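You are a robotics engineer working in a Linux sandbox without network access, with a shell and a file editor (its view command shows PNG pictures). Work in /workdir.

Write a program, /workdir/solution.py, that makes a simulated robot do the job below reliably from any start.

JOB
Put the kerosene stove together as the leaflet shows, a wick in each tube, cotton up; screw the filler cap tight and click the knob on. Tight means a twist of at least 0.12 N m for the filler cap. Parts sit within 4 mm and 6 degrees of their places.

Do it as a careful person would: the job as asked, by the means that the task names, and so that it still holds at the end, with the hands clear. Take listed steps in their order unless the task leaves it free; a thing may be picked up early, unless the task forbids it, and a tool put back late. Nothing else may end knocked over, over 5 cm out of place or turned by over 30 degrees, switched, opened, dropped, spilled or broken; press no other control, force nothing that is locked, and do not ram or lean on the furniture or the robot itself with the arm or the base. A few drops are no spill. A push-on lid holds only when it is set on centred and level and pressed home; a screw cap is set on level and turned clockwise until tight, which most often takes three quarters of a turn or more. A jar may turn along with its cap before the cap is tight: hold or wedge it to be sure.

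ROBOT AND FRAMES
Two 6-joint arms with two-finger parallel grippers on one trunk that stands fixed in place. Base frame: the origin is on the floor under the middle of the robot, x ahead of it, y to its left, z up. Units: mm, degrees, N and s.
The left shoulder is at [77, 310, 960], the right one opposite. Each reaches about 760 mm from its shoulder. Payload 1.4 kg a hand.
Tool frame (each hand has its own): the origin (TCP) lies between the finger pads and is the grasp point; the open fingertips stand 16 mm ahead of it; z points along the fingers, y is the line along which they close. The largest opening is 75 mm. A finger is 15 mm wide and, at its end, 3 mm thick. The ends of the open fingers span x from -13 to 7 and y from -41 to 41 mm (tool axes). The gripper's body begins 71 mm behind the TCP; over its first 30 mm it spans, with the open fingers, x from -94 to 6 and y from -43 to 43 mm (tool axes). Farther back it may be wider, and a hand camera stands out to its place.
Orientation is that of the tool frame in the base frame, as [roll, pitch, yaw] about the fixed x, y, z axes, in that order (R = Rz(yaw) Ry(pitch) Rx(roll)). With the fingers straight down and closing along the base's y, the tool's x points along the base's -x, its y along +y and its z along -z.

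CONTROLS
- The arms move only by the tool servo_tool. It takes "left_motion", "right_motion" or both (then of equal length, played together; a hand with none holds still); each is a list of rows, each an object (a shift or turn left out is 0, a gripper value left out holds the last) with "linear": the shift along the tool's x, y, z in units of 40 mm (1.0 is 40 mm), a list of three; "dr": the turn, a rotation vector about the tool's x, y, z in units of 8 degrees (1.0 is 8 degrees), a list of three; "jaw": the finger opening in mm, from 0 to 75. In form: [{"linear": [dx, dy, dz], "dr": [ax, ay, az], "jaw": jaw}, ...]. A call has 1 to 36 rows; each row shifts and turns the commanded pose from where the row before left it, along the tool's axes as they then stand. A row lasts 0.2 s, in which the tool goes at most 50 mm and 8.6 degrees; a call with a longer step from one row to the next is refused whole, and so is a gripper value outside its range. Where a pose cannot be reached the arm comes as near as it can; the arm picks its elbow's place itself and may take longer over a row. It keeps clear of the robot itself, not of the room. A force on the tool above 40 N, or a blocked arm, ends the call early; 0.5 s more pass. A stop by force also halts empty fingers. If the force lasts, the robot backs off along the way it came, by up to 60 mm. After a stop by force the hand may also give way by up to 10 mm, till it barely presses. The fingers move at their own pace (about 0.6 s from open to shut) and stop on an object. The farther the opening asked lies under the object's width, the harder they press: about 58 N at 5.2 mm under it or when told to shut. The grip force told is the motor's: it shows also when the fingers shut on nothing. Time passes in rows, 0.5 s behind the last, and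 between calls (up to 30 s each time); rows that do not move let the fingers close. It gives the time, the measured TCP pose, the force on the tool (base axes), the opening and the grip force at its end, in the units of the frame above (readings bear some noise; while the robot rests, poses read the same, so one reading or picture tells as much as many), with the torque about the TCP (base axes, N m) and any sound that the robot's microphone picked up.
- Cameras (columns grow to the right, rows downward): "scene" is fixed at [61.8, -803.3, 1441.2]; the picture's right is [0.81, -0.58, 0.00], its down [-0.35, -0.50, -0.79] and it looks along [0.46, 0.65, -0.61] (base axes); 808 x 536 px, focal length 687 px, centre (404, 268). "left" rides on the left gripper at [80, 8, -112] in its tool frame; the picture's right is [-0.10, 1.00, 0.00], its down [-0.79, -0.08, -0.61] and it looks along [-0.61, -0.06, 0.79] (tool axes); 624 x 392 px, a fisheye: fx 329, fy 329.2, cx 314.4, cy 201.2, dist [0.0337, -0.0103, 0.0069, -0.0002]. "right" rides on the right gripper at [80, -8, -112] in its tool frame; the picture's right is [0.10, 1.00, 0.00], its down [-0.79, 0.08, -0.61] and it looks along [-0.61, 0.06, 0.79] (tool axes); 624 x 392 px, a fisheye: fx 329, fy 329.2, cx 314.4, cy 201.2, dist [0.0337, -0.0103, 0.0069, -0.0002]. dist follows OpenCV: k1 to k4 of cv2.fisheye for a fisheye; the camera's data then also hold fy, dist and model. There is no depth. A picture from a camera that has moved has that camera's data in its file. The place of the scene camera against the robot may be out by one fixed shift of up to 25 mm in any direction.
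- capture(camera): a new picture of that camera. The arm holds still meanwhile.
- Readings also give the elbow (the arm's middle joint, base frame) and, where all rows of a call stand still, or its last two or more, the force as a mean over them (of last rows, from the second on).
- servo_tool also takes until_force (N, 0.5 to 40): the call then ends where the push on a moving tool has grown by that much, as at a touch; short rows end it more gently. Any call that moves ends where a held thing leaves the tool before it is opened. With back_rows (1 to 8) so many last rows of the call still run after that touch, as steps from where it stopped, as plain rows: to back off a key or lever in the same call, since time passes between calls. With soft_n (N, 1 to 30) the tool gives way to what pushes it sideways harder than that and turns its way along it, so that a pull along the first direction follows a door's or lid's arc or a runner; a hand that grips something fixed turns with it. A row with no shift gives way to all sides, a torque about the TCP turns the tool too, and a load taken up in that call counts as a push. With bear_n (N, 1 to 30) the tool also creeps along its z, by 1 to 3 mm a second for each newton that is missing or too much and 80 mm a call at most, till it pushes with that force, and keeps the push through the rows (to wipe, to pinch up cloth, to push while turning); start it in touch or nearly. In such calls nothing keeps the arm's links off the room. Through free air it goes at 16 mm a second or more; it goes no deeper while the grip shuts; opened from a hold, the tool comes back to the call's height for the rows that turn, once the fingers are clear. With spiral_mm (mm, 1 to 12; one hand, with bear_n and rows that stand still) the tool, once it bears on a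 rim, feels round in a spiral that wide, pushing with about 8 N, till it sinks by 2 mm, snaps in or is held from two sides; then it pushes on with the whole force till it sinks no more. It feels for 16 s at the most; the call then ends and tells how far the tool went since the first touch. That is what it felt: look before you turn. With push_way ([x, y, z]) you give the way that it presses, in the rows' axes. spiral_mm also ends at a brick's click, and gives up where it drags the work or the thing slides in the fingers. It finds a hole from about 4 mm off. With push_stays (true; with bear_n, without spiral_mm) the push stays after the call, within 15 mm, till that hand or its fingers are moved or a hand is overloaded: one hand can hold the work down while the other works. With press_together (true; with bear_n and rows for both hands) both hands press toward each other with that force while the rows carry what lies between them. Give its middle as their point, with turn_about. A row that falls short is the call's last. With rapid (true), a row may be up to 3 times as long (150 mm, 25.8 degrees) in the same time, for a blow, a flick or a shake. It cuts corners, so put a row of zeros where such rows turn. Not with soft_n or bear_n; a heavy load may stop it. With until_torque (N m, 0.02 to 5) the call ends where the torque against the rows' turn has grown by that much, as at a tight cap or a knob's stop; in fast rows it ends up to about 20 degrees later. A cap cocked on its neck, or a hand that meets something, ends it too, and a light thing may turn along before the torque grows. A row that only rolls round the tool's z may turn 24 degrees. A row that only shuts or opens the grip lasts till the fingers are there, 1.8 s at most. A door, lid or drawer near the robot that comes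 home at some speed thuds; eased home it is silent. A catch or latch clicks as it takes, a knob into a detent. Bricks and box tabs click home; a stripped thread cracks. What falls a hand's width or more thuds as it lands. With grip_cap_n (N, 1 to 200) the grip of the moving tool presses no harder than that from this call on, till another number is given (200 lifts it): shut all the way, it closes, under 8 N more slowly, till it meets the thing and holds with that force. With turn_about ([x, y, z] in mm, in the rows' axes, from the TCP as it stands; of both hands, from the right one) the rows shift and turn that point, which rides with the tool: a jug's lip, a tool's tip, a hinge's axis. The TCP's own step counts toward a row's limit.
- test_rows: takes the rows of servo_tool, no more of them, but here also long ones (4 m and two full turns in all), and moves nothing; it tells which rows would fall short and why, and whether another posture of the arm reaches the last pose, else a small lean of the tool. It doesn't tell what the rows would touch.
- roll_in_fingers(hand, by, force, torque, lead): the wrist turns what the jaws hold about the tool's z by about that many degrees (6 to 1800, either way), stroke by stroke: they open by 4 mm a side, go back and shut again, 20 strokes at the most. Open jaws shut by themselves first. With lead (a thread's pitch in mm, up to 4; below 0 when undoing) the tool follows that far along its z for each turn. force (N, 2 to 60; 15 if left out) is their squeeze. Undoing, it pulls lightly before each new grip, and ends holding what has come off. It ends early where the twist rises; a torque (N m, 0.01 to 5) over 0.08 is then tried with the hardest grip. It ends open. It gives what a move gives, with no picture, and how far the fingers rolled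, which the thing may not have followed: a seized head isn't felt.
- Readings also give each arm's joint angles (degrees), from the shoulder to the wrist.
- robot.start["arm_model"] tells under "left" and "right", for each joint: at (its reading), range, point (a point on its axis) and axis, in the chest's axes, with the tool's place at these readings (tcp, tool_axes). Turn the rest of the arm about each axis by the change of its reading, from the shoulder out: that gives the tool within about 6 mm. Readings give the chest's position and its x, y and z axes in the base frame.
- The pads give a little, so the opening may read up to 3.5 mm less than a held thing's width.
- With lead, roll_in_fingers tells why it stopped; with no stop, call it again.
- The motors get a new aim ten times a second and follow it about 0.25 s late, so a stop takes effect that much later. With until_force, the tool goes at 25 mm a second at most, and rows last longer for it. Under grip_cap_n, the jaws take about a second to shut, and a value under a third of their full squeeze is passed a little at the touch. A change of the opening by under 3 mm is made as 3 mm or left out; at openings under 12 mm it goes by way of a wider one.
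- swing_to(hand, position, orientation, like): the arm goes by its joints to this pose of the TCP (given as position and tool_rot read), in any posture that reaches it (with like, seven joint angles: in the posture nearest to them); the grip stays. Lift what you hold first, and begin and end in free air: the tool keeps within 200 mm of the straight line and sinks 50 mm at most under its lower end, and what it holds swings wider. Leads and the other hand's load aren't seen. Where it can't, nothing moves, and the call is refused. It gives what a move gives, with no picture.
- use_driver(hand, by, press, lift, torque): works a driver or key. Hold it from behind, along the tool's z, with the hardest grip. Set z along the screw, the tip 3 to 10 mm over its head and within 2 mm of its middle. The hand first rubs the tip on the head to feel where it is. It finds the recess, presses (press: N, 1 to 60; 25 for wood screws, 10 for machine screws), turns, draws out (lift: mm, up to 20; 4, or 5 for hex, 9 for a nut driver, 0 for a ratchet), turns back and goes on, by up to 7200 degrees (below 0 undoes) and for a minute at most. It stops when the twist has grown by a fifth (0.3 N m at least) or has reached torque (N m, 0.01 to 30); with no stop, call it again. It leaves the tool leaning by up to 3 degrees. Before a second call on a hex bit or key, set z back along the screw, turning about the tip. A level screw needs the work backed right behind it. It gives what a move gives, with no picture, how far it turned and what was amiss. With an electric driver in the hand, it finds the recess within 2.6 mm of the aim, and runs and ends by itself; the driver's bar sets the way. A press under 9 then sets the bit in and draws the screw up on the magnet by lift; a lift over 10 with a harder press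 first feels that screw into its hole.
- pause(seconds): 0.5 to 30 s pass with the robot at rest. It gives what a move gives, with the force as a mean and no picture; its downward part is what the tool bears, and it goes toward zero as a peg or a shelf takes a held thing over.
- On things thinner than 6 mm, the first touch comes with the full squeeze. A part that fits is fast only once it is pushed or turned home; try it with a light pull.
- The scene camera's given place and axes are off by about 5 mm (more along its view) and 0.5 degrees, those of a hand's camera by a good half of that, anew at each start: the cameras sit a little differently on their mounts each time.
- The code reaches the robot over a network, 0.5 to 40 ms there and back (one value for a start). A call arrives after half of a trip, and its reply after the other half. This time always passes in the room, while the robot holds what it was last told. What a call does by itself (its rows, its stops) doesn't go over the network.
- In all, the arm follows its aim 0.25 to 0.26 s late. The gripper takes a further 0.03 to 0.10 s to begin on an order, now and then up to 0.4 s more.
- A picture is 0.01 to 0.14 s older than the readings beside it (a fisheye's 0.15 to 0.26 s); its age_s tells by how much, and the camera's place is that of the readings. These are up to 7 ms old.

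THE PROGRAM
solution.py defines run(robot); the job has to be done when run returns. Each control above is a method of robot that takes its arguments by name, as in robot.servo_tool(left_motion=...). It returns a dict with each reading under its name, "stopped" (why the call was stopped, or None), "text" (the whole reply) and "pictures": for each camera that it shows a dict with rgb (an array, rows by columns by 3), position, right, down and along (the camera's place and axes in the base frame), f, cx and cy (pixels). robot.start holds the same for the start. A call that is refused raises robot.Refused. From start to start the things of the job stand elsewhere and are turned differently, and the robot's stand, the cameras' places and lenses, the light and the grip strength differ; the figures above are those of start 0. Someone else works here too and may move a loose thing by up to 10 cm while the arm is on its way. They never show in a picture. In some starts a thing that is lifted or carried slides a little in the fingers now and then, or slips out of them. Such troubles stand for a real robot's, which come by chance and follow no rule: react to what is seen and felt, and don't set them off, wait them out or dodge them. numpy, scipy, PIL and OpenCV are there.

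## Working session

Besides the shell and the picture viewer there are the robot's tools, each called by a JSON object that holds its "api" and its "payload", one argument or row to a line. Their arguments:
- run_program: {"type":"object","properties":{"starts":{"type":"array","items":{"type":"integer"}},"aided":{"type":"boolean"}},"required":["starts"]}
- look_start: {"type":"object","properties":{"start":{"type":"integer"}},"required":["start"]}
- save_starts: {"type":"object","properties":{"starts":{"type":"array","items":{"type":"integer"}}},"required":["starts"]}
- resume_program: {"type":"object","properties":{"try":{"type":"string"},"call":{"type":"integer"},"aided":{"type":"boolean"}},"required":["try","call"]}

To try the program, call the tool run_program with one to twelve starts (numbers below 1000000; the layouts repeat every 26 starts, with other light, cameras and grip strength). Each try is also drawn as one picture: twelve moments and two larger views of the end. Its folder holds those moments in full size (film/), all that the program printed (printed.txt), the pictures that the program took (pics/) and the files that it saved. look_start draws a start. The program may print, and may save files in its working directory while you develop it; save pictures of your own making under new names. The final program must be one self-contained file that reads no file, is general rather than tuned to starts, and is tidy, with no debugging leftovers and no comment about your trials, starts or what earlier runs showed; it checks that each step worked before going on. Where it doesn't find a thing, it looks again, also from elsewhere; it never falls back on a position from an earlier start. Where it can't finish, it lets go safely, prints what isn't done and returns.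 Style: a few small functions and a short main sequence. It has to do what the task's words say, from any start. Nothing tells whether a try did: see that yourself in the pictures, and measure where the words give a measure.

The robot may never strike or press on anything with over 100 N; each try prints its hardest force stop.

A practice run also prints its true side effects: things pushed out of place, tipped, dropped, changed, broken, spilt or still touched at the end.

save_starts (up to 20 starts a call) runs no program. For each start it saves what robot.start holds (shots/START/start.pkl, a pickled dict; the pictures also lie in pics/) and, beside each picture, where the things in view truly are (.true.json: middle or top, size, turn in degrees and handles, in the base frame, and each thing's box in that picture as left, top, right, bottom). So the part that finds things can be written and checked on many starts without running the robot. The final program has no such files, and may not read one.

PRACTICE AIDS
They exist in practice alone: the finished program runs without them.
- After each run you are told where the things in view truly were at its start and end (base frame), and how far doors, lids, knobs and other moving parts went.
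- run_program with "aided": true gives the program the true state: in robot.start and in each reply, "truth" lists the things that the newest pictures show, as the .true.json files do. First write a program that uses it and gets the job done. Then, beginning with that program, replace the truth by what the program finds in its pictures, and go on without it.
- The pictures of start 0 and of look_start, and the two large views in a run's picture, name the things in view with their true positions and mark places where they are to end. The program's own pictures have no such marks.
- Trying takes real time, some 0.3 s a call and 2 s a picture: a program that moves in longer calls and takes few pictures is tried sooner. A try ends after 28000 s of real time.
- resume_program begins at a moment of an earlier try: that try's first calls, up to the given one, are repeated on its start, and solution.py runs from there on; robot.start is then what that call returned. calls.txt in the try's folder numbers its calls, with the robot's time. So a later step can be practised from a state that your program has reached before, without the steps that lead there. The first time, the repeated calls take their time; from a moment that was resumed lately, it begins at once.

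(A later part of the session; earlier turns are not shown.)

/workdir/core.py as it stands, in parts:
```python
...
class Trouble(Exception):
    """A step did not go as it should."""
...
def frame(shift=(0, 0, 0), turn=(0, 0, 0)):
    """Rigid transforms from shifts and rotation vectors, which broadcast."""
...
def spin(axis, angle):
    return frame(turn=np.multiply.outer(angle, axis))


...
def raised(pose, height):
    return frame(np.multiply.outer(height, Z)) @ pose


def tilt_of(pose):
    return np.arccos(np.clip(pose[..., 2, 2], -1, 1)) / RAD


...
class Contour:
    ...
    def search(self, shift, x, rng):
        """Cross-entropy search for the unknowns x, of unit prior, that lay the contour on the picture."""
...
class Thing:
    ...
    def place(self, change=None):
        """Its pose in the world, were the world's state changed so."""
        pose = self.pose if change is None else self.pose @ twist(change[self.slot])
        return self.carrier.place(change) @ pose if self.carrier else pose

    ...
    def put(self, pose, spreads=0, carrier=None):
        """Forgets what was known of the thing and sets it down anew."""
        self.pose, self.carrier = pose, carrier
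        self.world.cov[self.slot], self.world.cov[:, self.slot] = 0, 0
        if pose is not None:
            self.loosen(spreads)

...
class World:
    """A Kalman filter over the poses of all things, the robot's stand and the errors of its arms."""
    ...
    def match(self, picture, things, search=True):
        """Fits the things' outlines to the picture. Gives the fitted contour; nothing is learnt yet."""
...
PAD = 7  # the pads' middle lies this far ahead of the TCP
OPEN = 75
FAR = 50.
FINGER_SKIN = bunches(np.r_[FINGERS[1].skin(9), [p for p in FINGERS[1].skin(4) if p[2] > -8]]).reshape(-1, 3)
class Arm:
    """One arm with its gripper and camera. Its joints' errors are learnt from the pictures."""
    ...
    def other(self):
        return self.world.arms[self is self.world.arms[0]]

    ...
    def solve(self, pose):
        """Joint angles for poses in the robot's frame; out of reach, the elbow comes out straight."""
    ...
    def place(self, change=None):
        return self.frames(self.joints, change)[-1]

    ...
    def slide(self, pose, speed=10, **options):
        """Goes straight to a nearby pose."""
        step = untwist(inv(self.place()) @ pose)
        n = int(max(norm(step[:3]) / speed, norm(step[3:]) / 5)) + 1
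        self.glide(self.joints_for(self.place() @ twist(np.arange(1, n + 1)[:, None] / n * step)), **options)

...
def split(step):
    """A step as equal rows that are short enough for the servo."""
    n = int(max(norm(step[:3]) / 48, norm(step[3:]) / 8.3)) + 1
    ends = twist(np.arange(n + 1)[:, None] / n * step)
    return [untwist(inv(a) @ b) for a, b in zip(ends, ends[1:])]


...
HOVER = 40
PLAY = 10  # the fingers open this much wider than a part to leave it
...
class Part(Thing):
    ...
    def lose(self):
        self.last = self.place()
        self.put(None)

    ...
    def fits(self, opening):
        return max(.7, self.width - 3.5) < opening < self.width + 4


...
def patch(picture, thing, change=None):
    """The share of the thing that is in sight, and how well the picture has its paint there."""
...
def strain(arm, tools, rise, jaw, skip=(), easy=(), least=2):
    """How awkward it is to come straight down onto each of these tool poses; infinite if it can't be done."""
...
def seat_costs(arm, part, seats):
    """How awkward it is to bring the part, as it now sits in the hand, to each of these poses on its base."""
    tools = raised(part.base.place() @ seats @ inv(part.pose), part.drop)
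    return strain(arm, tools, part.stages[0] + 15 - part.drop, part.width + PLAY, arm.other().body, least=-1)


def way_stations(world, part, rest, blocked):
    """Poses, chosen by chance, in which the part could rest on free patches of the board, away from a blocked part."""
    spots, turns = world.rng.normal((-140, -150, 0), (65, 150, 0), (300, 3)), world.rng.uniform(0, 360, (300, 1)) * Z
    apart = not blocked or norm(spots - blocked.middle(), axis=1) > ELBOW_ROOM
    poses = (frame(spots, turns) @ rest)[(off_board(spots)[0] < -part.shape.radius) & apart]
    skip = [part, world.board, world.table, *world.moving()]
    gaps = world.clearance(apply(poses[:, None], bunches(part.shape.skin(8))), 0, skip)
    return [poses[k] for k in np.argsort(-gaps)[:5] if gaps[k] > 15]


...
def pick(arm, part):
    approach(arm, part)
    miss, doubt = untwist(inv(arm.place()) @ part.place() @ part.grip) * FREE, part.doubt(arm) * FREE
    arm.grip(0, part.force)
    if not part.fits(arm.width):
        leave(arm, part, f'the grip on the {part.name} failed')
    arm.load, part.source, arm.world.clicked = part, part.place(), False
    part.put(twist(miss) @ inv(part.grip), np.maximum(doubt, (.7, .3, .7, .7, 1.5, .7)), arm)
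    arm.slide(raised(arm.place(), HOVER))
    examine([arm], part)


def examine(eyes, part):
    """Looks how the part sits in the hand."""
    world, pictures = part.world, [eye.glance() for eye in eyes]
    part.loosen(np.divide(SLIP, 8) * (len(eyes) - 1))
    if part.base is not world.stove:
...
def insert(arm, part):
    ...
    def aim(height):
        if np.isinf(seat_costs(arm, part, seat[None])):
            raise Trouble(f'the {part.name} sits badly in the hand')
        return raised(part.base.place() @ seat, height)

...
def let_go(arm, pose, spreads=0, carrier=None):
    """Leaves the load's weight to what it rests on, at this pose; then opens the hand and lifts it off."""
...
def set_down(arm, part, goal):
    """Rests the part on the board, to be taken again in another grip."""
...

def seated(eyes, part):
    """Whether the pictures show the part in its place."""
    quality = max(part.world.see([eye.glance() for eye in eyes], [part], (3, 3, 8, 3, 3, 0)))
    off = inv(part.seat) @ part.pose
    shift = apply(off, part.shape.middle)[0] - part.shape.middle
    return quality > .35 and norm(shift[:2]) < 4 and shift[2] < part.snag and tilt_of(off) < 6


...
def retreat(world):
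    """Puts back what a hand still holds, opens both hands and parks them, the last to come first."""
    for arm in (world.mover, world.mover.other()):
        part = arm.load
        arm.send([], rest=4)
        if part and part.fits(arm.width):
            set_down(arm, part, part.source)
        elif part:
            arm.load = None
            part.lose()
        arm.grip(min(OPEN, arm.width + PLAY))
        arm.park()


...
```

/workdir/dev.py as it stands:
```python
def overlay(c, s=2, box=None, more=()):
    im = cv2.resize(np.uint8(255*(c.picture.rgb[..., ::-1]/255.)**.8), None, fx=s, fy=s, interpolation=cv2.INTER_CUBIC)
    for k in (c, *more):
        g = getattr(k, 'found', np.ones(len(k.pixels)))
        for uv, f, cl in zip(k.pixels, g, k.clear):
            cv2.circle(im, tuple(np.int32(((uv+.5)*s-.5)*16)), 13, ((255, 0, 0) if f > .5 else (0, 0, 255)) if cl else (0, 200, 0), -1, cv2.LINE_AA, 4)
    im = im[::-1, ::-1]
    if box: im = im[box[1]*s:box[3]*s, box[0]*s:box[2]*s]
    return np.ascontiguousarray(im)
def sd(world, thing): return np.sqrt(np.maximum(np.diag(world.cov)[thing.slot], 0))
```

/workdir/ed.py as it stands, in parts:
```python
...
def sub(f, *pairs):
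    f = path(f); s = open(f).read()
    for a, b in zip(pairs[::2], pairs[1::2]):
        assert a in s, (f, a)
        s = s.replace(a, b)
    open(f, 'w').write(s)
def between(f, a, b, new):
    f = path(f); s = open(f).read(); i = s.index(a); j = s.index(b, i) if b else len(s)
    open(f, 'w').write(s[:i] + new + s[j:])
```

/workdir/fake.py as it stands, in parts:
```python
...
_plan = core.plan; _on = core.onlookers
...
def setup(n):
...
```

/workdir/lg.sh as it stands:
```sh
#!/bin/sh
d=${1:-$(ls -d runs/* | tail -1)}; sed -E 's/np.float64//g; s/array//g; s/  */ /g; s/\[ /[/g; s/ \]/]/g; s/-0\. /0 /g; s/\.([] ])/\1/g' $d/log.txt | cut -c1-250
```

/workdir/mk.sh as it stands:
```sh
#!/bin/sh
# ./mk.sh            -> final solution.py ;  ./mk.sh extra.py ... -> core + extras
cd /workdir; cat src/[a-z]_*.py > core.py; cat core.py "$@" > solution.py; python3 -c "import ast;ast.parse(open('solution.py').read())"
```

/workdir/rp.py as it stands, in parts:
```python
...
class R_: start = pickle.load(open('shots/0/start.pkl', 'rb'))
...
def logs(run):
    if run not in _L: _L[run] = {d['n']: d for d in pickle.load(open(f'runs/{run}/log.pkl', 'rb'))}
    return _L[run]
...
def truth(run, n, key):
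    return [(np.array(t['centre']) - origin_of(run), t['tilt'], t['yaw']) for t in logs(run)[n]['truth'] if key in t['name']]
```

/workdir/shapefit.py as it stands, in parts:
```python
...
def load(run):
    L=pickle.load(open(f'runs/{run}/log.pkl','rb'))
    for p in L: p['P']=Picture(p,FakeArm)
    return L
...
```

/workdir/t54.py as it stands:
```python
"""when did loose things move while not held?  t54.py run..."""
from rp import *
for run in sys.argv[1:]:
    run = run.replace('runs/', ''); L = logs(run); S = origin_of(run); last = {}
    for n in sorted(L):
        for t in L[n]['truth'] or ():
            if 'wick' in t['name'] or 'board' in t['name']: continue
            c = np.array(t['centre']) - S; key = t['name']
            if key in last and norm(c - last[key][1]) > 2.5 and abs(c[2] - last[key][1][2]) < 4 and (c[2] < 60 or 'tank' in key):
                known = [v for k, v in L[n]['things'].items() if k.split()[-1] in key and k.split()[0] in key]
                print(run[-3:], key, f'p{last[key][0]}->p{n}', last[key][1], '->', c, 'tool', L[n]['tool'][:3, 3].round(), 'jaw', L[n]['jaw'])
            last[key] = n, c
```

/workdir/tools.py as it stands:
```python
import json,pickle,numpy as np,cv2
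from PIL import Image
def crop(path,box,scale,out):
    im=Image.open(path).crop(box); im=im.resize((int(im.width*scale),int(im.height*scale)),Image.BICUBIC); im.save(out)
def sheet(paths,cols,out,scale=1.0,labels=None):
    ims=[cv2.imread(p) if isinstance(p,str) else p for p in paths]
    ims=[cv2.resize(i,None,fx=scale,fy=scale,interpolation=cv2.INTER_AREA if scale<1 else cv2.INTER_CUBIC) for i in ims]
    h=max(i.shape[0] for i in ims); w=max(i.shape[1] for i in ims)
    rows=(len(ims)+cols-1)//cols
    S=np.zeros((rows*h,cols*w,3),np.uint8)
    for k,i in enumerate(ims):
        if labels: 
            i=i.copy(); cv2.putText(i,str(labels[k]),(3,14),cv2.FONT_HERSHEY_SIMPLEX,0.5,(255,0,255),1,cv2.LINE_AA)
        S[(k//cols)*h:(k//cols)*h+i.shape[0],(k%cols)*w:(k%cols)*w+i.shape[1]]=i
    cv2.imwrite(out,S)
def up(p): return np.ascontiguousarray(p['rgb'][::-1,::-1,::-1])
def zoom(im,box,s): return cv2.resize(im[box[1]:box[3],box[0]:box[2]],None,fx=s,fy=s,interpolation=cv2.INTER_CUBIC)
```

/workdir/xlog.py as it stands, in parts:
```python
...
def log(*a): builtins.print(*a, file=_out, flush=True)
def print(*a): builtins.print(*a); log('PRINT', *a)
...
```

```bash
cd /workdir && cat > t65.py <<'E'
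from rp import *
run='040_start276'; L=logs(run)
for n in range(215,230):
    d=L[n]; print(n,d['h'],d['call'],'age',d.get('age_s'),'read pos',np.array(d['position']),'along',np.array(d['along']),'tool',d['tool'][:3,3], [ (np.round(a,1),b) for a,b,c in truth(run,n,'shield')])
w=World(); a=Arm(R_,w,'right')
m=R_.start['pictures']['right']
for n in range(215,230):
    d=L[n]
    if d['h']!='right': continue
    M=frame(d['position']); M[:3,:3]=np.c_[d['right'],d['down'],d['along']]
    T=M@inv(a.camera.pose); print(n,a.solve(T))
E
OMP_NUM_THREADS=1 python3 t65.py
```

```text
215 right 613 age 0.204 read pos [ 504.6 -298.5  917.9] along [ 0.72  0.55 -0.43] tool [ 110.25 -193.82  112.77] [(array([ 137., -250.,   55.]), 10)]
216 right 616 age 0.182 read pos [ 508.6 -296.2  962.5] along [ 0.72  0.55 -0.42] tool [ 113.69 -193.02  157.61] [(array([ 139., -250.,  100.]), 9)]
217 left 620 age 0.221 read pos [ 182.8  170.4 1049.2] along [ 0.78 -0.63 -0.02] tool [-191.47  123.27  283.05] [(array([  1.,   6., 286.]), 5)]
218 right 621 age 0.191 read pos [ 367.9 -105.9 1124.6] along [ 0.55  0.78 -0.29] tool [-54.61  38.9  341.65] [(array([  1.,   6., 286.]), 5)]
219 right 628 age 0.204 read pos [ 501.3 -298.1  970.2] along [ 0.68  0.53 -0.5 ] tool [ 101.72 -198.56  153.67] [(array([ 164., -248.,  145.]), 2)]
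220 right 634 age 0.181 read pos [ 507.6 -295.7  951.2] along [ 0.69  0.54 -0.49] tool [ 109.23 -195.04  131.13] [(array([ 118., -250.,   70.]), 10)]
221 right 639 age 0.177 read pos [ 507.3 -296.9  954.6] along [ 0.69  0.53 -0.48] tool [ 112.7  -195.65  138.25] [(array([ 115., -249.,   74.]), 7)]
222 right 644 age 0.193 read pos [ 499.2 -295.4  956.4] along [ 0.66  0.52 -0.54] tool [  97.38 -196.45  129.1 ] [(array([ 111., -251.,   67.]), 11)]
223 right 649 age 0.196 read pos [ 509.6 -293.5  982.6] along [ 0.72  0.53 -0.44] tool [ 116.04 -193.63  170.72] [(array([ 116., -250.,   60.]), 13)]
224 right 652 age 0.195 read pos [ 488.9 -297.6  967.2] along [ 0.63  0.52 -0.58] tool [  82.71 -199.41  129.6 ] [(array([ 131., -249.,   97.]), 11)]
225 right 658 age 0.201 read pos [ 496.9 -296.3  956. ] along [ 0.66  0.52 -0.54] tool [  94.57 -196.75  125.92] [(array([ 102., -252.,   64.]), 10)]
226 right 663 age 0.195 read pos [ 498.1 -294.8  969.1] along [ 0.67  0.53 -0.53] tool [ 100.12 -195.75  147.46] [(array([ 105., -250.,   62.]), 13)]
227 right 668 age 0.172 read pos [ 503.6 -293.6  973.5] along [ 0.69  0.52 -0.49] tool [ 106.82 -194.5   152.35] [(array([ 112., -250.,   60.]), 13)]
228 right 673 age 0.172 read pos [ 503.4 -294.   971.6] along [ 0.69  0.52 -0.5 ] tool [ 106.54 -195.42  149.54] [(array([ 109., -251.,   61.]), 12)]
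229 right 687 age 0.188 read pos [ 495.3 -247.7  942. ] along [ 0.88  0.24 -0.41] tool [ 124.21 -183.54  140.66] [(array([ 101., -251.,   56.]), 0)]
215 [  4.74  57.72 -41.62  52.09  16.48 -21.36]
216 [  5.05  60.27 -56.7   64.02  16.07 -21.34]
218 [ 35.9   33.69 -48.97  70.9    9.71 -11.58]
219 [  5.24  67.06 -70.49  75.78  14.29 -21.69]
220 [  5.41  65.75 -63.71  69.35  14.57 -21.6 ]
221 [  5.2   66.05 -65.13  70.34  14.69 -21.43]
222 [  5.67  68.93 -70.09  76.13  13.36 -21.34]
223 [  5.85  65.8  -71.96  73.49  13.22 -21.57]
224 [  5.63  68.9  -71.57  80.81  13.21 -21.69]
225 [  5.77  65.62 -63.35  72.93  13.21 -22.  ]
226 [  5.95  67.34 -70.18  76.76  13.04 -21.9 ]
227 [  5.99  66.72 -70.72  75.01  12.9  -21.67]
228 [  5.99  66.84 -70.39  74.9   12.64 -21.68]
229 [  8.28  54.55 -40.9   48.45   2.    -2.13]
```

```bash
cd /workdir && cat t64.py; ./lg.sh runs/040_start273 | grep -B14 -A3 'sits badly' | cut -c1-210; grep -c 'sits badly' runs/03[2-9]*/log.txt runs/04*/log.txt | grep -v ':0'
```

```text
import fake, core, sys, time
from core import *
if '_' in sys.argv[1]:
    import t62; w,P=t62.stage(sys.argv[1],int(sys.argv[2])); p=P['inner sleeve']
else:
    robot,w,parts=fake.setup(sys.argv[1])
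    for p in parts[:10]: p.put(p.seat,0,p.base)
    for a in w.arms: a.park()
    p=parts[10]
start=p.place()
for k in range(4):
    t=time.time(); p.put(start); r=fake._plan(w,p); print(sys.argv[1],'none' if not r else (r[0].side,r[2][:2,3].round(),r[2][:3,2].round(1),p.play),'%.0fs'%(time.time()-t),flush=True)
 p98 c335 lr wick 2 0.64 0.54 0.64* 0.54* 0.62 0.56 d [-0.1 0 0 0 -0.1 0] at [37.5 -14.8 109.7] true[-0.7 -0.2 0.3] t2/0
< insert 109.4s eyes 2 (yaw 10 lean 32) at [-0.1 0.5 8.4 0 -0.3 10.1] sag [0 -1.2 -0.3 0 0 -0]
> seated c338 wick 2
 p100 c340 lr wick 2 0.55 0.41 0.55* 0.38* 0.56 0.42 d [0.4 0.3 -0.3 0 0 0] at [38.2 -15 101.1] true[-0.4 0 -0.1] t0/0
< seated 7.6s True [0.4 0.3 -0.3 0 0 0]
> plan c341 wick 3
< plan 10.6s left pick(yaw -70 lean 25) place(yaw -30 lean 25) pad [0 0 42] w 9.0+16 final True [16.2 37 75.5]
> pick c341 wick 3 left
 p101 c344 l wick 3 0.45 0.45* 0.45 d [-0.6 0.1 0 0 0 0] at [-160.1 145.6 25.9] true[0.1 -0.6 0.1] t0/0
 p102 c346 l wick 3 0.56 0.56* 0.58 d [0.2 -0.1 0.1 0 0 0] at [-160.1 145.3 26] true[0.1 -0.3 -0] t0/0
 p103 c348 l wick 3 0.69 0.69* 0.69 d [0 0 0.2 0 0 0] at [-160.2 145.3 26.2] true[0.2 -0.3 -0.2] t0/0
 p104 c351 l wick 3 0.52 0.52 0.63* d [3.6 -1 -0.5 -1.3 -6.5 -0] at [-161.3 146.1 64.3] true[0.3 -1.1 1.7] t0/6
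< pick 38.3s width 8.8 force 32.7
> insert c351 wick 3 left
PRINT the wick 3 sits badly in the hand; trying again
> retreat c351
> set_down c352 wick 3 left
 p105 c354 l wick 3 0.60 0.61* 0.59 d [-0.5 0 0.6 -0.1 -0.4 0] at [-162.4 144.1 66.9] true[0.4 -1.1 0.1] t6/0
--
< insert 66.6s eyes 2 (yaw 30 lean 28) at [0.6 0.4 1.1 0.1 -0.2 30.1] sag [-0.4 -3.1 -0.2 0.1 -0.1 0]
> seated c680 flame spreader
 p230 c682 lr flame spreader 0.55 0.77 0.55* 0.77* 0.55 0.76 d [0.2 -0.1 0.3 -0.9 0.2 0] at [0.8 -1.1 169.8] true[-0.4 0.7 -0.8] t0/0
< seated 5.9s True [0.2 -0.1 0.3 -0.9 0.2 0]
> plan c683 outer sleeve
< plan 1.0s right pick(yaw -30 lean 30) place(yaw 50 lean 30) pad [0 51.5 86] w 2.7+16 final True [0.4 -0.4 75.5]
> pick c683 outer sleeve right
 p231 c685 r outer sleeve 0.55 0.55* 0.55 d [0.8 0.3 0.2 0 0 0] at [-129.8 -285.6 48.4] true[-0.2 0.6 -0.4] t0/0
 p232 c687 r outer sleeve 0.41 0.41* 0.41 d [0.2 -0.1 -0.4 0 0 0] at [-129.9 -285.8 48] true[-0.1 0.8 -0] t0/0
 p233 c689 r outer sleeve 0.30 0.30* 0.30 d [0.1 0 -0.1 0 0 0] at [-129.9 -285.9 48] true[-0.1 0.9 0] t0/0
 p234 c692 r outer sleeve 0.27 0.27* 0.27 d [4.3 -2.4 -2.6 -1.6 1.3 0.1] at [-124.9 -289.3 87] true[-4.1 4.3 5] t3/2
< pick 33.1s width 2.1 force 51.2
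> insert c692 outer sleeve right
 p236 c697 lr outer sleeve 0.78 0.80 0.78 0.80 0.85* 0.83* d [1.7 0.3 4.5 -0.1 -4.5 -0.2] at [1.4 0.9 266.7] true[-0.2 0.9 -0.7] t6/6
PRINT the outer sleeve sits badly in the hand; trying again
> retreat c698
> set_down c702 outer sleeve right
 p237 c705 r outer sleeve 0.24 0.23 0.34* d [0.7 0 0.4 -0.3 -0.8 0.2] at [-128.8 -282 90.3] true[-0.2 1 -0.3] t1/1
runs/032_start112/log.txt:1
runs/036_start121/log.txt:1
runs/040_start273/log.txt:2
runs/040_start276/log.txt:1
```

```bash
cd /workdir && cat t60.py; ./lg.sh runs/040_start285 | awk '/^> plan.*inner/{f=1} f' | head -40 | cut -c1-200; OMP_NUM_THREADS=1 python3 t54.py runs/040_start285
```

```text
from rp import *
def gaps(run,n,others):
    pic,w,P=scene(run,n); a=w.arms[0]; T=a.at
    print('p',n,'tool',T[:3,3],'yaw %.0f lean %.0f'%(np.arctan2(-T[0,1],T[1,1])/RAD,np.arctan2(-T[2,0],-T[2,2])/RAD),'jaw',a.width)
    sets={'hand':HAND.skin(3),'cam':apply(a.camera.pose,CAMERA.skin(3))}
    for s in (1,-1): sets[f'f{s}']=FINGERS[s].skin(2)+s*a.width/2*Y
    for name,pts in sets.items():
        for k in others:
            th=w.stove if k=='stove' else P[k]
            d=th.shape.distance(apply(inv(th.place())@T,pts)); i=d.argmin()
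            print('  ',name,k,'%.1f'%d[i],pts[i],apply(T,pts[i][None])[0])
if __name__=='__main__':
    for n in (97,98): gaps('039_start246',n,['outer'])
    for n in (142,152,164): gaps('039_start246',n,['stove'])
> plan c468 inner sleeve
< plan 150.3s right pick(yaw -89 lean 20) place(yaw -129 lean 20) pad [0 0 76] w 58.0+16 final False [-58.2 -220 29.7]
> pick c468 inner sleeve right
 p163 c470 right stove 0.00 0.00 0.00 [0 0 0 0 0 0] [2.1 -1 0 0 0 -0.1]
 p163 c470 r inner sleeve 0.25 0.18* 0.26 d [0 0 0 0 0 0] at [-2.1 -481.7 17.7] true[1.1 0.7 -0.7] t90/90
 p164 c473 r inner sleeve 0.26 0.27* 0.16 d [0.1 -0.8 0.7 -1.1 0 0] at [-2 -482.4 17.6] true[1 1.4 -0.6] t90/90
 p165 c476 r inner sleeve 0.27 0.27* 0.13 d [0 -0.3 -0.3 0.2 0 -0] at [-2.4 -482 17.6] true[1.4 1 -0.6] t90/90
 p166 c479 right stove 0.00 0.00 0.00 [0 0 0 0 0 0] [2.1 -1 0 0 0 -0.1]
 p166 c479 r inner sleeve 0.33 0.33* 0.34 d [0.6 -0.4 -0.6 -0.4 -0.7 -0] at [-2.9 -481.2 58.3] true[0.9 1.2 -2.3] t90/89
< pick 51.9s width 57.0 force 49.9
> set_down c479 inner sleeve right
 p167 c481 r inner sleeve 0.40 0.40* 0.40 d [-0.1 0 -0.1 0 0.1 0] at [-82.9 -250.3 69.5] true[-0.1 -0.7 -2.5] t91/91
 p168 c483 r inner sleeve 0.37 0.37* 0.38 d [0 0 0 0 0.1 0] at [-85.7 -253.7 49.7] true[0.7 0.7 -1.7] t91/91
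> plan c491 inner sleeve
< plan 109.1s right pick(yaw -129 lean 15) place(yaw 59 lean 15) pad [-2.9 0 75.2] w 58.0+16 final False [-112.2 -295.9 29.7]
> pick c491 inner sleeve right
 p169 c493 r inner sleeve 0.17 0.29* 0.29 d [-2.1 5.4 4.9 0.7 0.3 -0] at [-85.2 -261.2 29.8] true[1.2 8.2 -0.8] t90/90
 p170 c499 r inner sleeve 0.07 0.07 0.22* d [0 0 0 0 0 0] at [-85.2 -261.2 29.8] true[-5.8 16.2 -0.8] t90/90
 p171 c504 r inner sleeve 0.09 0.17* 0.19 d [0 0 0 0 0 -0] at [-85.2 -261.2 29.8] true[-2.8 14.2 -0.8] t90/90
 p172 c507 r inner sleeve 0.09 0.13* 0.18 d [0 0 0 0 0 0] at [-85.3 -260.3 71.5] true[0.3 11.3 -3.5] t90/90
< pick 110.9s width 58.9 force 50.3
> set_down c507 inner sleeve right
 p173 c510 r inner sleeve 0.13* 0.14 0.13 d [0 0 0 0 0 0] at [-87 -259.6 70.9] true[1 -10.4 -2.9] t88/90
 p174 c516 r inner sleeve 0.10* 0.13 0.14 d [0 0 0 0 0 0] at [-90.6 -258.4 48.6] true[0.6 -10.6 -2.6] t88/90
 p175 c518 r inner sleeve 0.10* 0.13 0.15 d [0 0 0 0 0 0] at [-89.9 -258.2 48.5] true[0.9 -10.8 -3.5] t87/90
> plan c522 inner sleeve
< plan 22.1s right pick(yaw 59 lean -25) place(yaw -78 lean 65) pad [0 0 50] w 58.0+16 final False [-141.8 -248.4 0]
> pick c522 inner sleeve right
 p176 c524 r inner sleeve 0.31 0.32* 0.32 d [1.2 -5.9 -0.4 -8.3 -1.5 0] at [-90.5 -258.6 29.6] true[-3.5 -8.4 -0.6] t90/90
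 p177 c528 r inner sleeve 0.36 0.37* 0.37 d [0.3 -0.6 -0.1 -0.2 0 0] at [-90.1 -258.8 29.4] true[-3.9 -8.2 -0.4] t90/90
 p178 c531 r inner sleeve 0.33 0.33* 0.33 d [0 0.2 0.3 -0.3 -0.1 0] at [-90.4 -258.3 29.4] true[-3.6 -8.7 -0.4] t90/90
 p179 c534 r inner sleeve 0.37 0.38 0.74* d [-1 -0.5 -10.1 -0.4 0 -0] at [-94.2 -267.6 70.1] true[0.2 0.6 -2.1] t90/90
< pick 60.8s width 58.6 force 50.3
> set_down c534 inner sleeve right
 p180 c537 r inner sleeve 0.91 0.91* 0.91 d [-0.1 0 -0.1 -0.1 0.1 0] at [-140.8 -248.7 85.1] true[-0.2 3.7 -1.1] t0/0
 p181 c540 r inner sleeve 0.72 0.72* 0.72 d [0 0 0 0 0 0] at [-141.6 -248.3 64.4] true[-0.4 3.3 -0.4] t1/0
> plan c544 inner sleeve
< plan 6.9s right pick(yaw -68 lean 15) place(yaw 30 lean 15) pad [0 0 76] w 58.0+16 final True [1.6 -0.4 75.5]
> pick c544 inner sleeve right
 p182 c546 r inner sleeve 0.49 0.49* 0.49 d [-3.7 -0.1 0 0 0 0] at [-143.3 -245 44] true[0.3 1 -0] t0/0
285 outer burner sleeve p168->p169 [-153. -353.   48.] -> [-157. -356.   48.] tool [-106. -276.   74.] jaw 73.9
285 inner burner sleeve p169->p170 [ -84. -253.   29.] -> [ -91. -245.   29.] tool [-102. -286.   51.] jaw 73.9
285 inner burner sleeve p170->p171 [ -91. -245.   29.] -> [ -88. -247.   29.] tool [-102. -286.   38.] jaw 73.9
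285 outer burner sleeve p170->p171 [-157. -356.   48.] -> [-158. -360.   48.] tool [-102. -286.   38.] jaw 73.9
285 outer burner sleeve p171->p172 [-158. -360.   48.] -> [-159. -363.   48.] tool [-102. -285.   80.] jaw 58.9
```

```bash
cd /workdir && python3 - <<'E'
import cv2, numpy as np
ims=[cv2.resize(cv2.imread(f'runs/040_start285/o{n}.jpg'),None,fx=.62,fy=.62,interpolation=cv2.INTER_AREA) for n in (167,169,170,176)]
cv2.imwrite('v/a.png',np.vstack([np.hstack(ims[:2]),np.hstack(ims[2:])]))
E
```

```text
(no output)
```

View /workdir/v/a.png

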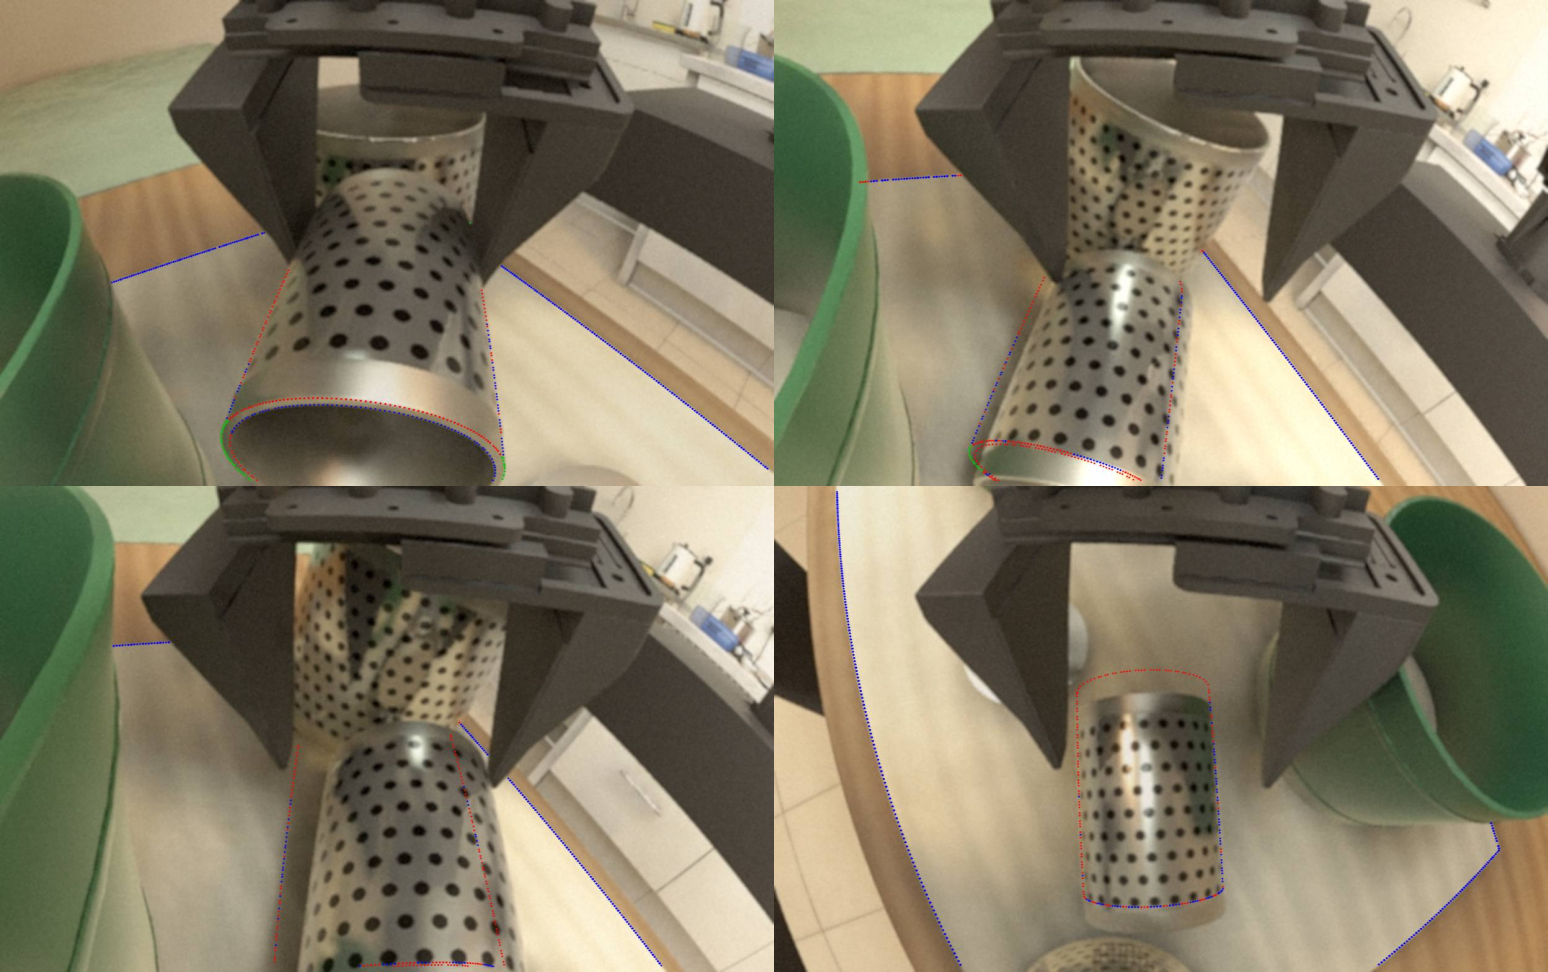

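```bash
cd /workdir && for d in runs/02[56]* runs/030* runs/032* runs/03[5689]* runs/040*; do [ -f $d/log.txt ] && ./lg.sh $d | awk -v d=$d '/^> (pick|insert|set_down|tighten|press)/{last=$0; n=0} /^ p[0-9]+/{n++} /NOTE.*left the tool/{print d, last, "pics since", n, ($0~/thud/?"THUD":"")}'; done; echo; cat runs/032*/log.txt runs/03[5689]*/log.txt runs/040*/log.txt | grep PRINT | sed -E 's/[0-9]+//g' | cut -c1-90 | sort | uniq -c | sort -rn
```

```text
runs/026_start50 > insert c199 filler cap right pics since 0 
runs/030_start64 > insert c1225 pan support left pics since 0 
runs/032_start116 > insert c716 pan support left pics since 0 
runs/032_start116 > pick c739 pan support left pics since 3 
runs/035_start118 > pick c672 heat shield right pics since 3 
runs/039_start246 > insert c956 pan support left pics since 0 
runs/039_start246 > pick c966 pan support left pics since 3 
runs/039_start250 > pick c461 inner sleeve right pics since 3 
runs/040_start282 > set_down c502 inner sleeve right pics since 0 THUD

      8 PRINT the inner sleeve is not to be seen; trying again
      6 PRINT the pan support is not where it was; trying again
      4 PRINT the left arm was stopped: stopped in row  (left hand): the held thing left the tool;
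      4 PRINT the inner sleeve is not where it was; trying again
      3 PRINT the right arm was stopped: stopped in row  (right hand): the held thing left the too
      3 PRINT the right arm was stopped: out of reach; trying again
      3 PRINT the outer sleeve is not where it was; trying again
      3 PRINT the left arm was stopped: out of reach; trying again
      3 PRINT the filler cap is not where it was; trying again
      3 PRINT no place to look from; trying again
      2 PRINT the wick  sits badly in the hand; trying again
      2 PRINT the wick  does not go in; trying again
      2 PRINT the knob is not where it was; trying again
      2 PRINT no grip for the inner sleeve; trying again
      1 PRINT the outer sleeve sits badly in the hand; trying again
      1 PRINT the inner sleeve sits badly in the hand; trying again
      1 PRINT the heat shield sits badly in the hand; trying again
      1 PRINT the heat shield is not where it was; trying again
      1 PRINT the heat shield cannot be lined up; trying again
      1 PRINT the flame spreader is not where it was; trying again
      1 PRINT the filler cap does not go in; trying again
      1 PRINT no grip for the filler cap; trying again
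      1 PRINT gave up on the inner sleeve. Not done: inner sleeve, flame spreader, outer sleeve, h
```

```bash
cd /workdir && cp -r src src_040 && cat ed.py && cat fake.py | head -80
```

```text
import glob
def path(f): return f if '.' in f else glob.glob(f'/workdir/src/{f}*')[0]
def sub(f, *pairs):
    f = path(f); s = open(f).read()
    for a, b in zip(pairs[::2], pairs[1::2]):
        assert a in s, (f, a)
        s = s.replace(a, b)
    open(f, 'w').write(s)
def between(f, a, b, new):
    f = path(f); s = open(f).read(); i = s.index(a); j = s.index(b, i) if b else len(s)
    open(f, 'w').write(s[:i] + new + s[j:])
"""ideal offline robot without vision: checks planning on all layouts.  python3 fake.py 0 1 2 ..."""
import sys, pickle, json, time, os
import core
from core import *
np.set_printoptions(precision=1, suppress=True, linewidth=200)
class Fake:
    Refused = RuntimeError
    def __init__(s, n):
        s.start = pickle.load(open(f'shots/{n}/start.pkl', 'rb')); s.r = {k: v for k, v in s.start.items() if k != 'pictures'}; s.n = 0; s.want = 0
        s.pose = {h: frame(s.r[h + '_position'], Rotation.from_euler('xyz', s.r[h + '_tool_rot'], degrees=True).as_rotvec(degrees=True)) for h in ('left', 'right')}
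        s.truth = {}
        for c in ('scene', 'left', 'right'):
            for t in json.load(open(f'shots/{n}/pics/000_{c}.true.json'))['things']: s.truth[t['name'] + (str(t['centre'][1]) if 'wick' in t['name'] else '')] = t
    def servo_tool(s, **k):
        s.n += 1
        for h in ('left', 'right'):
            for row in k.get(h + '_motion', ()):
                s.pose[h] = s.pose[h] @ frame(np.multiply(row['linear'], 40), np.multiply(row['dr'], 8)); s.r[h + '_gripper_width'] = max(row['jaw'], s.want)
            s.r[h + '_position'] = s.pose[h][:3, 3]; s.r[h + '_tool_rot'] = Rotation.from_matrix(s.pose[h][:3, :3]).as_euler('xyz', degrees=True)
        return dict(s.r, stopped=None, text='snap')
core.Arm.glance = core.Arm.look = lambda a: None; core.World.see = lambda *a, **k: [1.]; core.patch = lambda *a: (1, 1)
core.Arm.bend = lambda a, j, *r, **k: 0 * j; core.FRICTION = 0
def lean_of(T): return f'({np.arctan2(-T[0,1],T[1,1])/RAD:.0f},{np.arctan2(-T[2,0],-T[2,2])/RAD:.0f})'
_plan = core.plan; _on = core.onlookers
def plan_(world, part, *a):
    t = time.time(); r0 = _plan(world, part, *a)
    if not r0: return print(' none', end='')
    r = (r0[0], part.grip, *r0[1:]); world.arms[0].robot.want = part.width
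    if VERB or not part.name.startswith('wick'): print(f' {part.name.split()[0]}:{r[0].side[0]}{lean_of(r[2] @ r[1])}{lean_of(r[3] @ r[1])}' + ('' if r[4] else '*' + str(r[3][:2, 3].round())) + 'E' * int(abs(r[1][2, 1]) > .7) + (f'[{time.time() - t:.0f}s]' if time.time() - t > 3 else '') + '~' * (part.play < 10), end='')
    return r0
def on_(*a):
    r = _on(*a)
    if len(r) < 2: print('!blind', end='')
    return r
core.plan = plan_; core.onlookers = on_; VERB = os.environ.get('V')
def setup(n):
    robot = Fake(n); T = robot.truth; wk = [t['centre'] for k, t in T.items() if 'wick' in k]
    sx = wk[0][0] + 160; sy = [y for y in range(-180, 21, 50) if all(abs((c[1] - y - 69) % 38) < 1 and 0 <= c[1] - y - 69 < 270 for c in wk)][0]; S = np.array([sx, sy, 752.])
    world = World(); world.stand.put(frame(-S)); world.stove.put(frame())
    world.arms = [Arm(robot, world, s) for s in ('left', 'right')]
    cap, knob, wicks, *rest = stove_parts(world)
    for wick, cup in zip(wicks, CUPS): wick.put(frame((*cup, 0)))
    for part in (cap, knob, *rest):
        key = {'sleeve': part.name.split()[0]}.get(part.name.split()[-1], part.name.split()[-1]); t = [t for k, t in T.items() if key in k][0]
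        if 5 < t['tilt'] < 45: part.put([p for p in resting(part.shape, (np.array(t['centre']) - S) * (1, 1, 0), frame()) if tilt_of(p) > 3][0])
        else: part.put(frame(np.array(t['centre']) - S, (t['yaw'] + 90 * (key == 'support')) * Z) @ spin(Y, t['tilt']) @ frame(-part.shape.middle))
    if os.environ.get('FLIP'): knob.put(frame(knob.middle()) @ spin(Z, 180) @ frame(-knob.middle()) @ knob.pose)
    for arm in sorted(world.arms, key=lambda arm: -abs(arm.reading[1, 3])): arm.travel(arm.pose_at((-20, -12, 2, 84, 0, 0)))
    return robot, world, [cap, knob, *wicks, *rest]
if __name__ == '__main__':
    only = os.environ.get('P')
    for n in sys.argv[1:]:
        t0 = time.time(); print(n, end=':'); robot, world, parts = setup(n)
        for part in parts:
            if only and not any(o in part.name for o in only.split(',')):
                if os.environ.get('STOP') and parts.index(part) > 1: break
                part.put(part.seat, 0, part.base); continue
            try:
                for _ in range(4):
                    if part.carrier is not part.base: core.move(world, part)
                if part is parts[0]: a, ang = plan_strokes(world, part); g = part.grip; print(f' turn:{a.side[0]}{lean_of(part.place() @ g)}{ang}z{(g @ frame(PAD * Z))[2, 3]:.0f}', end=''); robot.r.update(left_wrist_torque=[0, 0, 1], right_wrist_torque=[0, 0, 1]); part.put(frame((*NECK, 84))); core.tighten(world, part)
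                if part is parts[1]: world.clicked = True; robot.want = 0; core.press(world, part)
            except Trouble as e:
                print(f' ##{part.name}: {e}', end=''); part.put(part.seat, 0, part.base)
                for a in world.arms: a.load = None
        print(f' | {time.time() - t0:.0f}s {robot.n} calls', flush=True)
```

```bash
cd /workdir && cat > t66.py <<'E'
import glob,pickle,re,collections,numpy as np
W=collections.defaultdict(list)
for d in sorted(glob.glob('runs/03[2-9]_*')+glob.glob('runs/04*')):
    try: L={x['n']:x for x in pickle.load(open(d+'/log.pkl','rb'))}
    except Exception: continue
    st=None;w=None
    for l in open(d+'/log.txt'):
        m=re.search(r' w ([\d.]+)\+',l)
        if l.startswith('< plan') and m: w=float(m[1])
        if l.startswith('> '): st=l.split() if l.split()[1] in('insert','set_down') else None
        m=re.match(r'\s+p(\d+) c\d+ (lr|rl|l|r) ',l)
        if m and st and int(m[1]) in L and L[int(m[1])]['h']==st[-1]: W[st[3],w].append((L[int(m[1])]['jaw'],d[5:],int(m[1])))
for k,v in W.items():
    v.sort(); print(k,len(v),v[:3],v[-2:])
E
OMP_NUM_THREADS=1 python3 t66.py
```

```text
('filler', 29.0) 240 [(28.3, '032_start116', 33), (28.3, '038_start213', 25), (28.3, '038_start213', 27)] [(28.9, '040_start276', 25), (28.9, '040_start276', 27)]
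('knob', 21.5) 223 [(19.2, '032_start116', 54), (19.2, '032_start116', 55), (19.2, '032_start116', 56)] [(22.1, '038_start219', 50), (22.1, '038_start219', 52)]
('wick', 9.0) 1441 [(8.6, '035_start125', 80), (8.6, '035_start125', 82), (8.7, '032_start116', 78)] [(9.4, '040_start276', 82), (9.4, '040_start276', 84)]
('inner', 58.0) 281 [(56.8, '035_start123', 184), (56.8, '035_start123', 186), (56.8, '035_start123', 188)] [(58.9, '040_start285', 174), (58.9, '040_start285', 175)]
('flame', 12.6) 424 [(12.2, '039_start250', 195), (12.2, '039_start250', 195), (12.2, '039_start250', 197)] [(12.6, '040_start284', 218), (12.6, '040_start284', 218)]
('outer', 2.7) 296 [(1.3, '032_start116', 230), (1.3, '032_start116', 232), (1.3, '032_start116', 234)] [(3.1, '038_start211', 225), (3.1, '038_start211', 227)]
('heat', 3.5) 274 [(1.0, '035_start118', 241), (1.0, '035_start118', 243), (1.0, '035_start118', 245)] [(3.4, '038_start215', 258), (3.4, '038_start215', 260)]
('pan', 3.5) 192 [(3.5, '032_start128', 258), (3.5, '032_start128', 260), (3.5, '032_start128', 262)] [(3.8, '039_start257', 257), (3.8, '039_start257', 259)]
('knob', 28.0) 24 [(28.3, '034_start131', 23), (28.3, '034_start131', 24), (28.3, '034_start131', 25)] [(28.7, '039_start248', 56), (28.7, '039_start248', 57)]
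```

```bash
cd /workdir && python3 - <<'E'
import glob,pickle
v=[]
for d in sorted(glob.glob('runs/03[2-9]_*')+glob.glob('runs/04*')):
    try: L=pickle.load(open(d+'/log.pkl','rb'))
    except Exception: continue
    v+=[(x['jaw'],d[5:],x['n']) for x in L if x['jaw']<1.4]
print(sorted(v)[:30])
E
grep -h 'left the tool' runs/03[2-9]*/log.txt | head -2 | cut -c1-600; grep -h '^< pick' runs/03[2-9]*/log.txt runs/040*/log.txt | awk '$5<1.6' | head; grep -h -o 'the grip on.*' runs/0[2-4]*/log.txt | head
```

```text
[(1.0, '035_start118', 241), (1.0, '035_start118', 243), (1.0, '035_start118', 245), (1.0, '035_start118', 247), (1.0, '035_start118', 249), (1.0, '035_start118', 251), (1.1, '035_start110', 249), (1.1, '035_start110', 251), (1.1, '035_start110', 253), (1.1, '035_start110', 255), (1.1, '035_start110', 257), (1.1, '035_start110', 259), (1.2, '032_start122', 239), (1.2, '032_start122', 241), (1.2, '032_start122', 243), (1.2, '032_start122', 245), (1.2, '032_start122', 247), (1.2, '032_start122', 249), (1.2, '039_start242', 233), (1.2, '039_start242', 235), (1.2, '039_start242', 237), (1.2, '039_start242', 239), (1.2, '039_start242', 241), (1.2, '039_start242', 243), (1.2, '039_start242', 245), (1.2, '039_start242', 247), (1.2, '039_start257', 235), (1.2, '039_start257', 237), (1.2, '039_start257', 239), (1.2, '040_start276', 218)]
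   NOTE call 717 stopped in row 5 (left hand): the held thing left the tool; the commanded pose is now the measured one ['stopped in row 5 (left hand): the held thing left the tool; the commanded pose is now the measured one'] [-8.3, 13.6, 0.0, 119.6, 26.9, 92.9, 2.3] [-35.0, -15.3, 0.0, 96.5, 81.4, 90.9, -0.1]
PRINT the left arm was stopped: stopped in row 5 (left hand): the held thing left the tool; the commanded pose is now the measured one; trying again
< pick 26.5s width 1.2 force 53.2
< pick 26.4s width 1.5 force 58.4
< pick 33.7s width 1.1 force 58.5
< pick 28.0s width 1.4 force 50.7
< pick 31.5s width 1.4 force 57.3
< pick 30.1s width 1.5 force 49.5
< pick 41.3s width 1.2 force 50.8
< pick 26.9s width 1.5 force 54.0
< pick 40.9s width 1.5 force 51.8
the grip on the heat shield failed; trying again
the grip on the wick 3 failed; trying again
the grip on the heat shield failed; trying again
the grip on the wick 3 failed; trying again
the grip on the wick 3 failed; trying again
the grip on the {part.name} failed')
the grip on the wick 4 failed
```

```bash
cd /workdir && grep -l 'grip on the heat' runs/0[2-4]*/log.txt; grep -h -o ' w -\?[01]\.[0-9]* [0-9.]*' runs/02*/log.txt | sort | uniq -c | sort -rn | head; for f in $(grep -l 'grip on the heat' runs/0[2-4]*/log.txt); do ./lg.sh $(dirname $f) | grep -B6 'grip on the heat' | cut -c1-200; done
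```

```text
runs/026_start27/log.txt
runs/026_start33/log.txt
      2  w 0.0 39.7
      1  w 0.0 39.9
      1  w 0.0 39.5
      1  w 0.0 39.4
      1  w 0.0 39.3
      1  w 0.0 39.2
      1  w 0.0 39.1
> plan c629 heat shield
< plan 0.3s right pick(yaw -0 lean 40) place(yaw 70 lean 40) pad [0 68.5 102] w 3.5+16 final True [2 -0.6 75.5]
> pick c629 heat shield right
 p230 c632 r heat shield 0.72 0.72 d [1.2 -0.6 0.1 0 0 -0] at [35.8 -237.3 56.4] true[-1.8 1.3 -0.4] t0/0
 p231 c637 r heat shield 0.77 0.77 d [-0.1 -0.1 0 0 0 0] at [35.7 -237.5 56.5] true[-1.7 1.5 -0.5] t0/0
 p232 c640 r heat shield 0.75 0.76 d [-0.1 0 0 0 0 0] at [35.6 -237.6 56.5] true[-1.6 1.6 -0.5] t0/0
PRINT the grip on the heat shield failed; trying again
> plan c770 heat shield
< plan 0.2s right pick(yaw 10 lean 40) place(yaw 60 lean 40) pad [0 68.5 102] w 3.5+16 final True [0 -1.5 75.5]
> pick c770 heat shield right
 p245 c772 r heat shield 0.70 0.70 d [0.3 -0.4 0.6 0 0 -0.1] at [31.1 -221.8 56.3] true[-1.1 1.8 -0.3] t0/0
 p246 c777 r heat shield 0.69 0.69 d [-0.1 0.1 0.1 0 0 0] at [31 -221.8 56.5] true[-1 1.8 -0.5] t0/0
 p247 c779 r heat shield 0.71 0.72 d [0 0 0 0 0 -0] at [31 -221.8 56.4] true[-1 1.8 -0.4] t0/0
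PRINT the grip on the heat shield failed; trying again
```

```bash
cd /workdir && python3 - <<'E'
from ed import *
sub('e_parts', "max(.7, self.width - 3.5)", "max(SHUT, self.width - 3.5)")
sub('e_arm', "OPEN = 75\n", "OPEN, SHUT = 75, .3\n")
sub('h_move', """    arm.slide(raised(arm.place(), HOVER))
    examine([arm], part)
""", """    arm.slide(raised(arm.place(), HOVER))
    if not part.fits(arm.width):
        arm.slide(raised(arm.place(), -HOVER), 5)
        let_go(arm, part.source)
        part.lose()
        raise Trouble(f'the {part.name} slips in the fingers')
    examine([arm], part)
""",
"""        if np.isinf(seat_costs(arm, part, seat[None])):
""", """        if not part.fits(arm.width) or np.isinf(seat_costs(arm, part, seat[None])):
""",
"""def seated(eyes, part):""", """def put_back(arm, part):
    \"\"\"Sets the load down where it came from or, if that is a bad place or too awkward now, on a free patch.\"\"\"
    world, rest = arm.world, min(part.rests[:2], key=lambda rest: abs(tilt_of(rest) - tilt_of(part.place())))
    poses = np.array([part.source, *way_stations(world, part, rest)])[:, None] @ part.spins
    costs = strain(arm, poses.reshape(-1, 4, 4) @ inv(part.pose), HOVER, part.width + PLAY, arm.other().body,
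                   (world.board, world.table), -1).reshape(len(poses), -1)
    costs[0, 0] -= 2
    costs[0] += 50 * (1 if 5 < tilt_of(part.source) < 45 else -1)
    set_down(arm, part, poses.reshape(-1, 4, 4)[costs.argmin()])


def seated(eyes, part):""",
"""        if part and part.fits(arm.width):
            set_down(arm, part, part.source)
""", """        if part and arm.width > SHUT:
            put_back(arm, part)
""")
sub('g_plan', "def way_stations(world, part, rest, blocked):", "def way_stations(world, part, rest, blocked=None):")
E
grep -n "source" src/*.py
```

```text
src/e_parts.py:30:        self.play, self.source, self.last = 16, None, None
src/h_move.py:41:    arm.load, part.source, arm.world.clicked = part, part.place(), False
src/h_move.py:46:        let_go(arm, part.source)
src/h_move.py:143:    poses = np.array([part.source, *way_stations(world, part, rest)])[:, None] @ part.spins
src/h_move.py:147:    costs[0] += 50 * (1 if 5 < tilt_of(part.source) < 45 else -1)
```

```bash
cd /workdir && python3 - <<'E'
from ed import *
between('h_move', "    poses = np.array([part.source, *way_stations", "def seated(", """    poses = np.array([part.source, *(pose @ turn for pose in way_stations(world, part, rest) for turn in part.spins)])
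    costs = strain(arm, poses @ inv(part.pose), HOVER, part.width + PLAY, arm.other().body,
                   (world.board, world.table), least=-1)
    costs[0] += 50 if 5 < tilt_of(part.source) < 45 or norm(part.source[:2, 3]) < 130 else -50
    set_down(arm, part, poses[costs.argmin()])


""")
E
./mk.sh; cat > t67.py <<'E'
import fake, core, sys, time
from core import *
for n in sys.argv[1:]:
    robot,w,parts=fake.setup(n); print(n,end=': ')
    for p in parts:
        if not p.name.startswith('wick') or p.name[-1] in '18':
            for _ in range(4):
                arm,pose,goal,final=fake._plan(w,p); robot.want=p.width; p.put(pose); core.pick(arm,p)
                if final: break
                core.set_down(arm,p,goal)
            p.pose=frame(7*Z)@spin(Y,w.rng.choice((-5,5)))@frame(-7*Z)@p.pose
            t=time.time()
            try:
                core.put_back(arm,p); print(p.name.split()[0],'same' if norm(p.pose-p.source)<1 else (p.pose[:2,3].round(),round(float(tilt_of(p.pose)))),'%.0fs'%(time.time()-t),end='; ')
            except Trouble as e: print(p.name,'##',e,end='; '); arm.load=None
        p.put(p.seat,0,p.base)
    print(flush=True)
E
OMP_NUM_THREADS=1 timeout 550 python3 t67.py 16 3 13 > f1.txt 2>&1 & OMP_NUM_THREADS=1 timeout 550 python3 t67.py 0 18 10 > f2.txt 2>&1; wait; cat f1.txt f2.txt
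```

```text
16: filler (array([  -3., -202.]), 0) 1s; knob same 0s; wick same 0s; wick same 0s; inner same 0s; flame same 0s; outer same 0s; heat (array([ -86., -304.]), 0) 0s; pan same 0s; 
3: filler same 0s; knob same 0s; wick same 0s; wick same 0s; inner same 0s; flame same 0s; outer same 0s; heat (array([ -44., -277.]), 0) 0s; pan same 0s; 
13: filler same 0s; knob same 0s; wick same 0s; wick same 0s; inner same 0s; flame (array([-141., -143.]), 0) 0s; outer same 0s; heat same 0s; pan same 0s; 
0: filler same 0s; knob same 0s; wick same 0s; wick same 0s; inner same 0s; flame same 0s; outer same 0s; heat same 0s; pan same 0s; 
18: filler cap ## the filler cap cannot be lined up; knob same 0s; wick same 0s; wick same 0s; inner same 0s; flame same 0s; outer same 0s; heat same 0s; pan same 0s; 
10: filler same 0s; knob same 0s; wick same 0s; wick same 0s; inner same 0s; flame same 0s; outer same 0s; heat same 0s; pan same 0s; 
```

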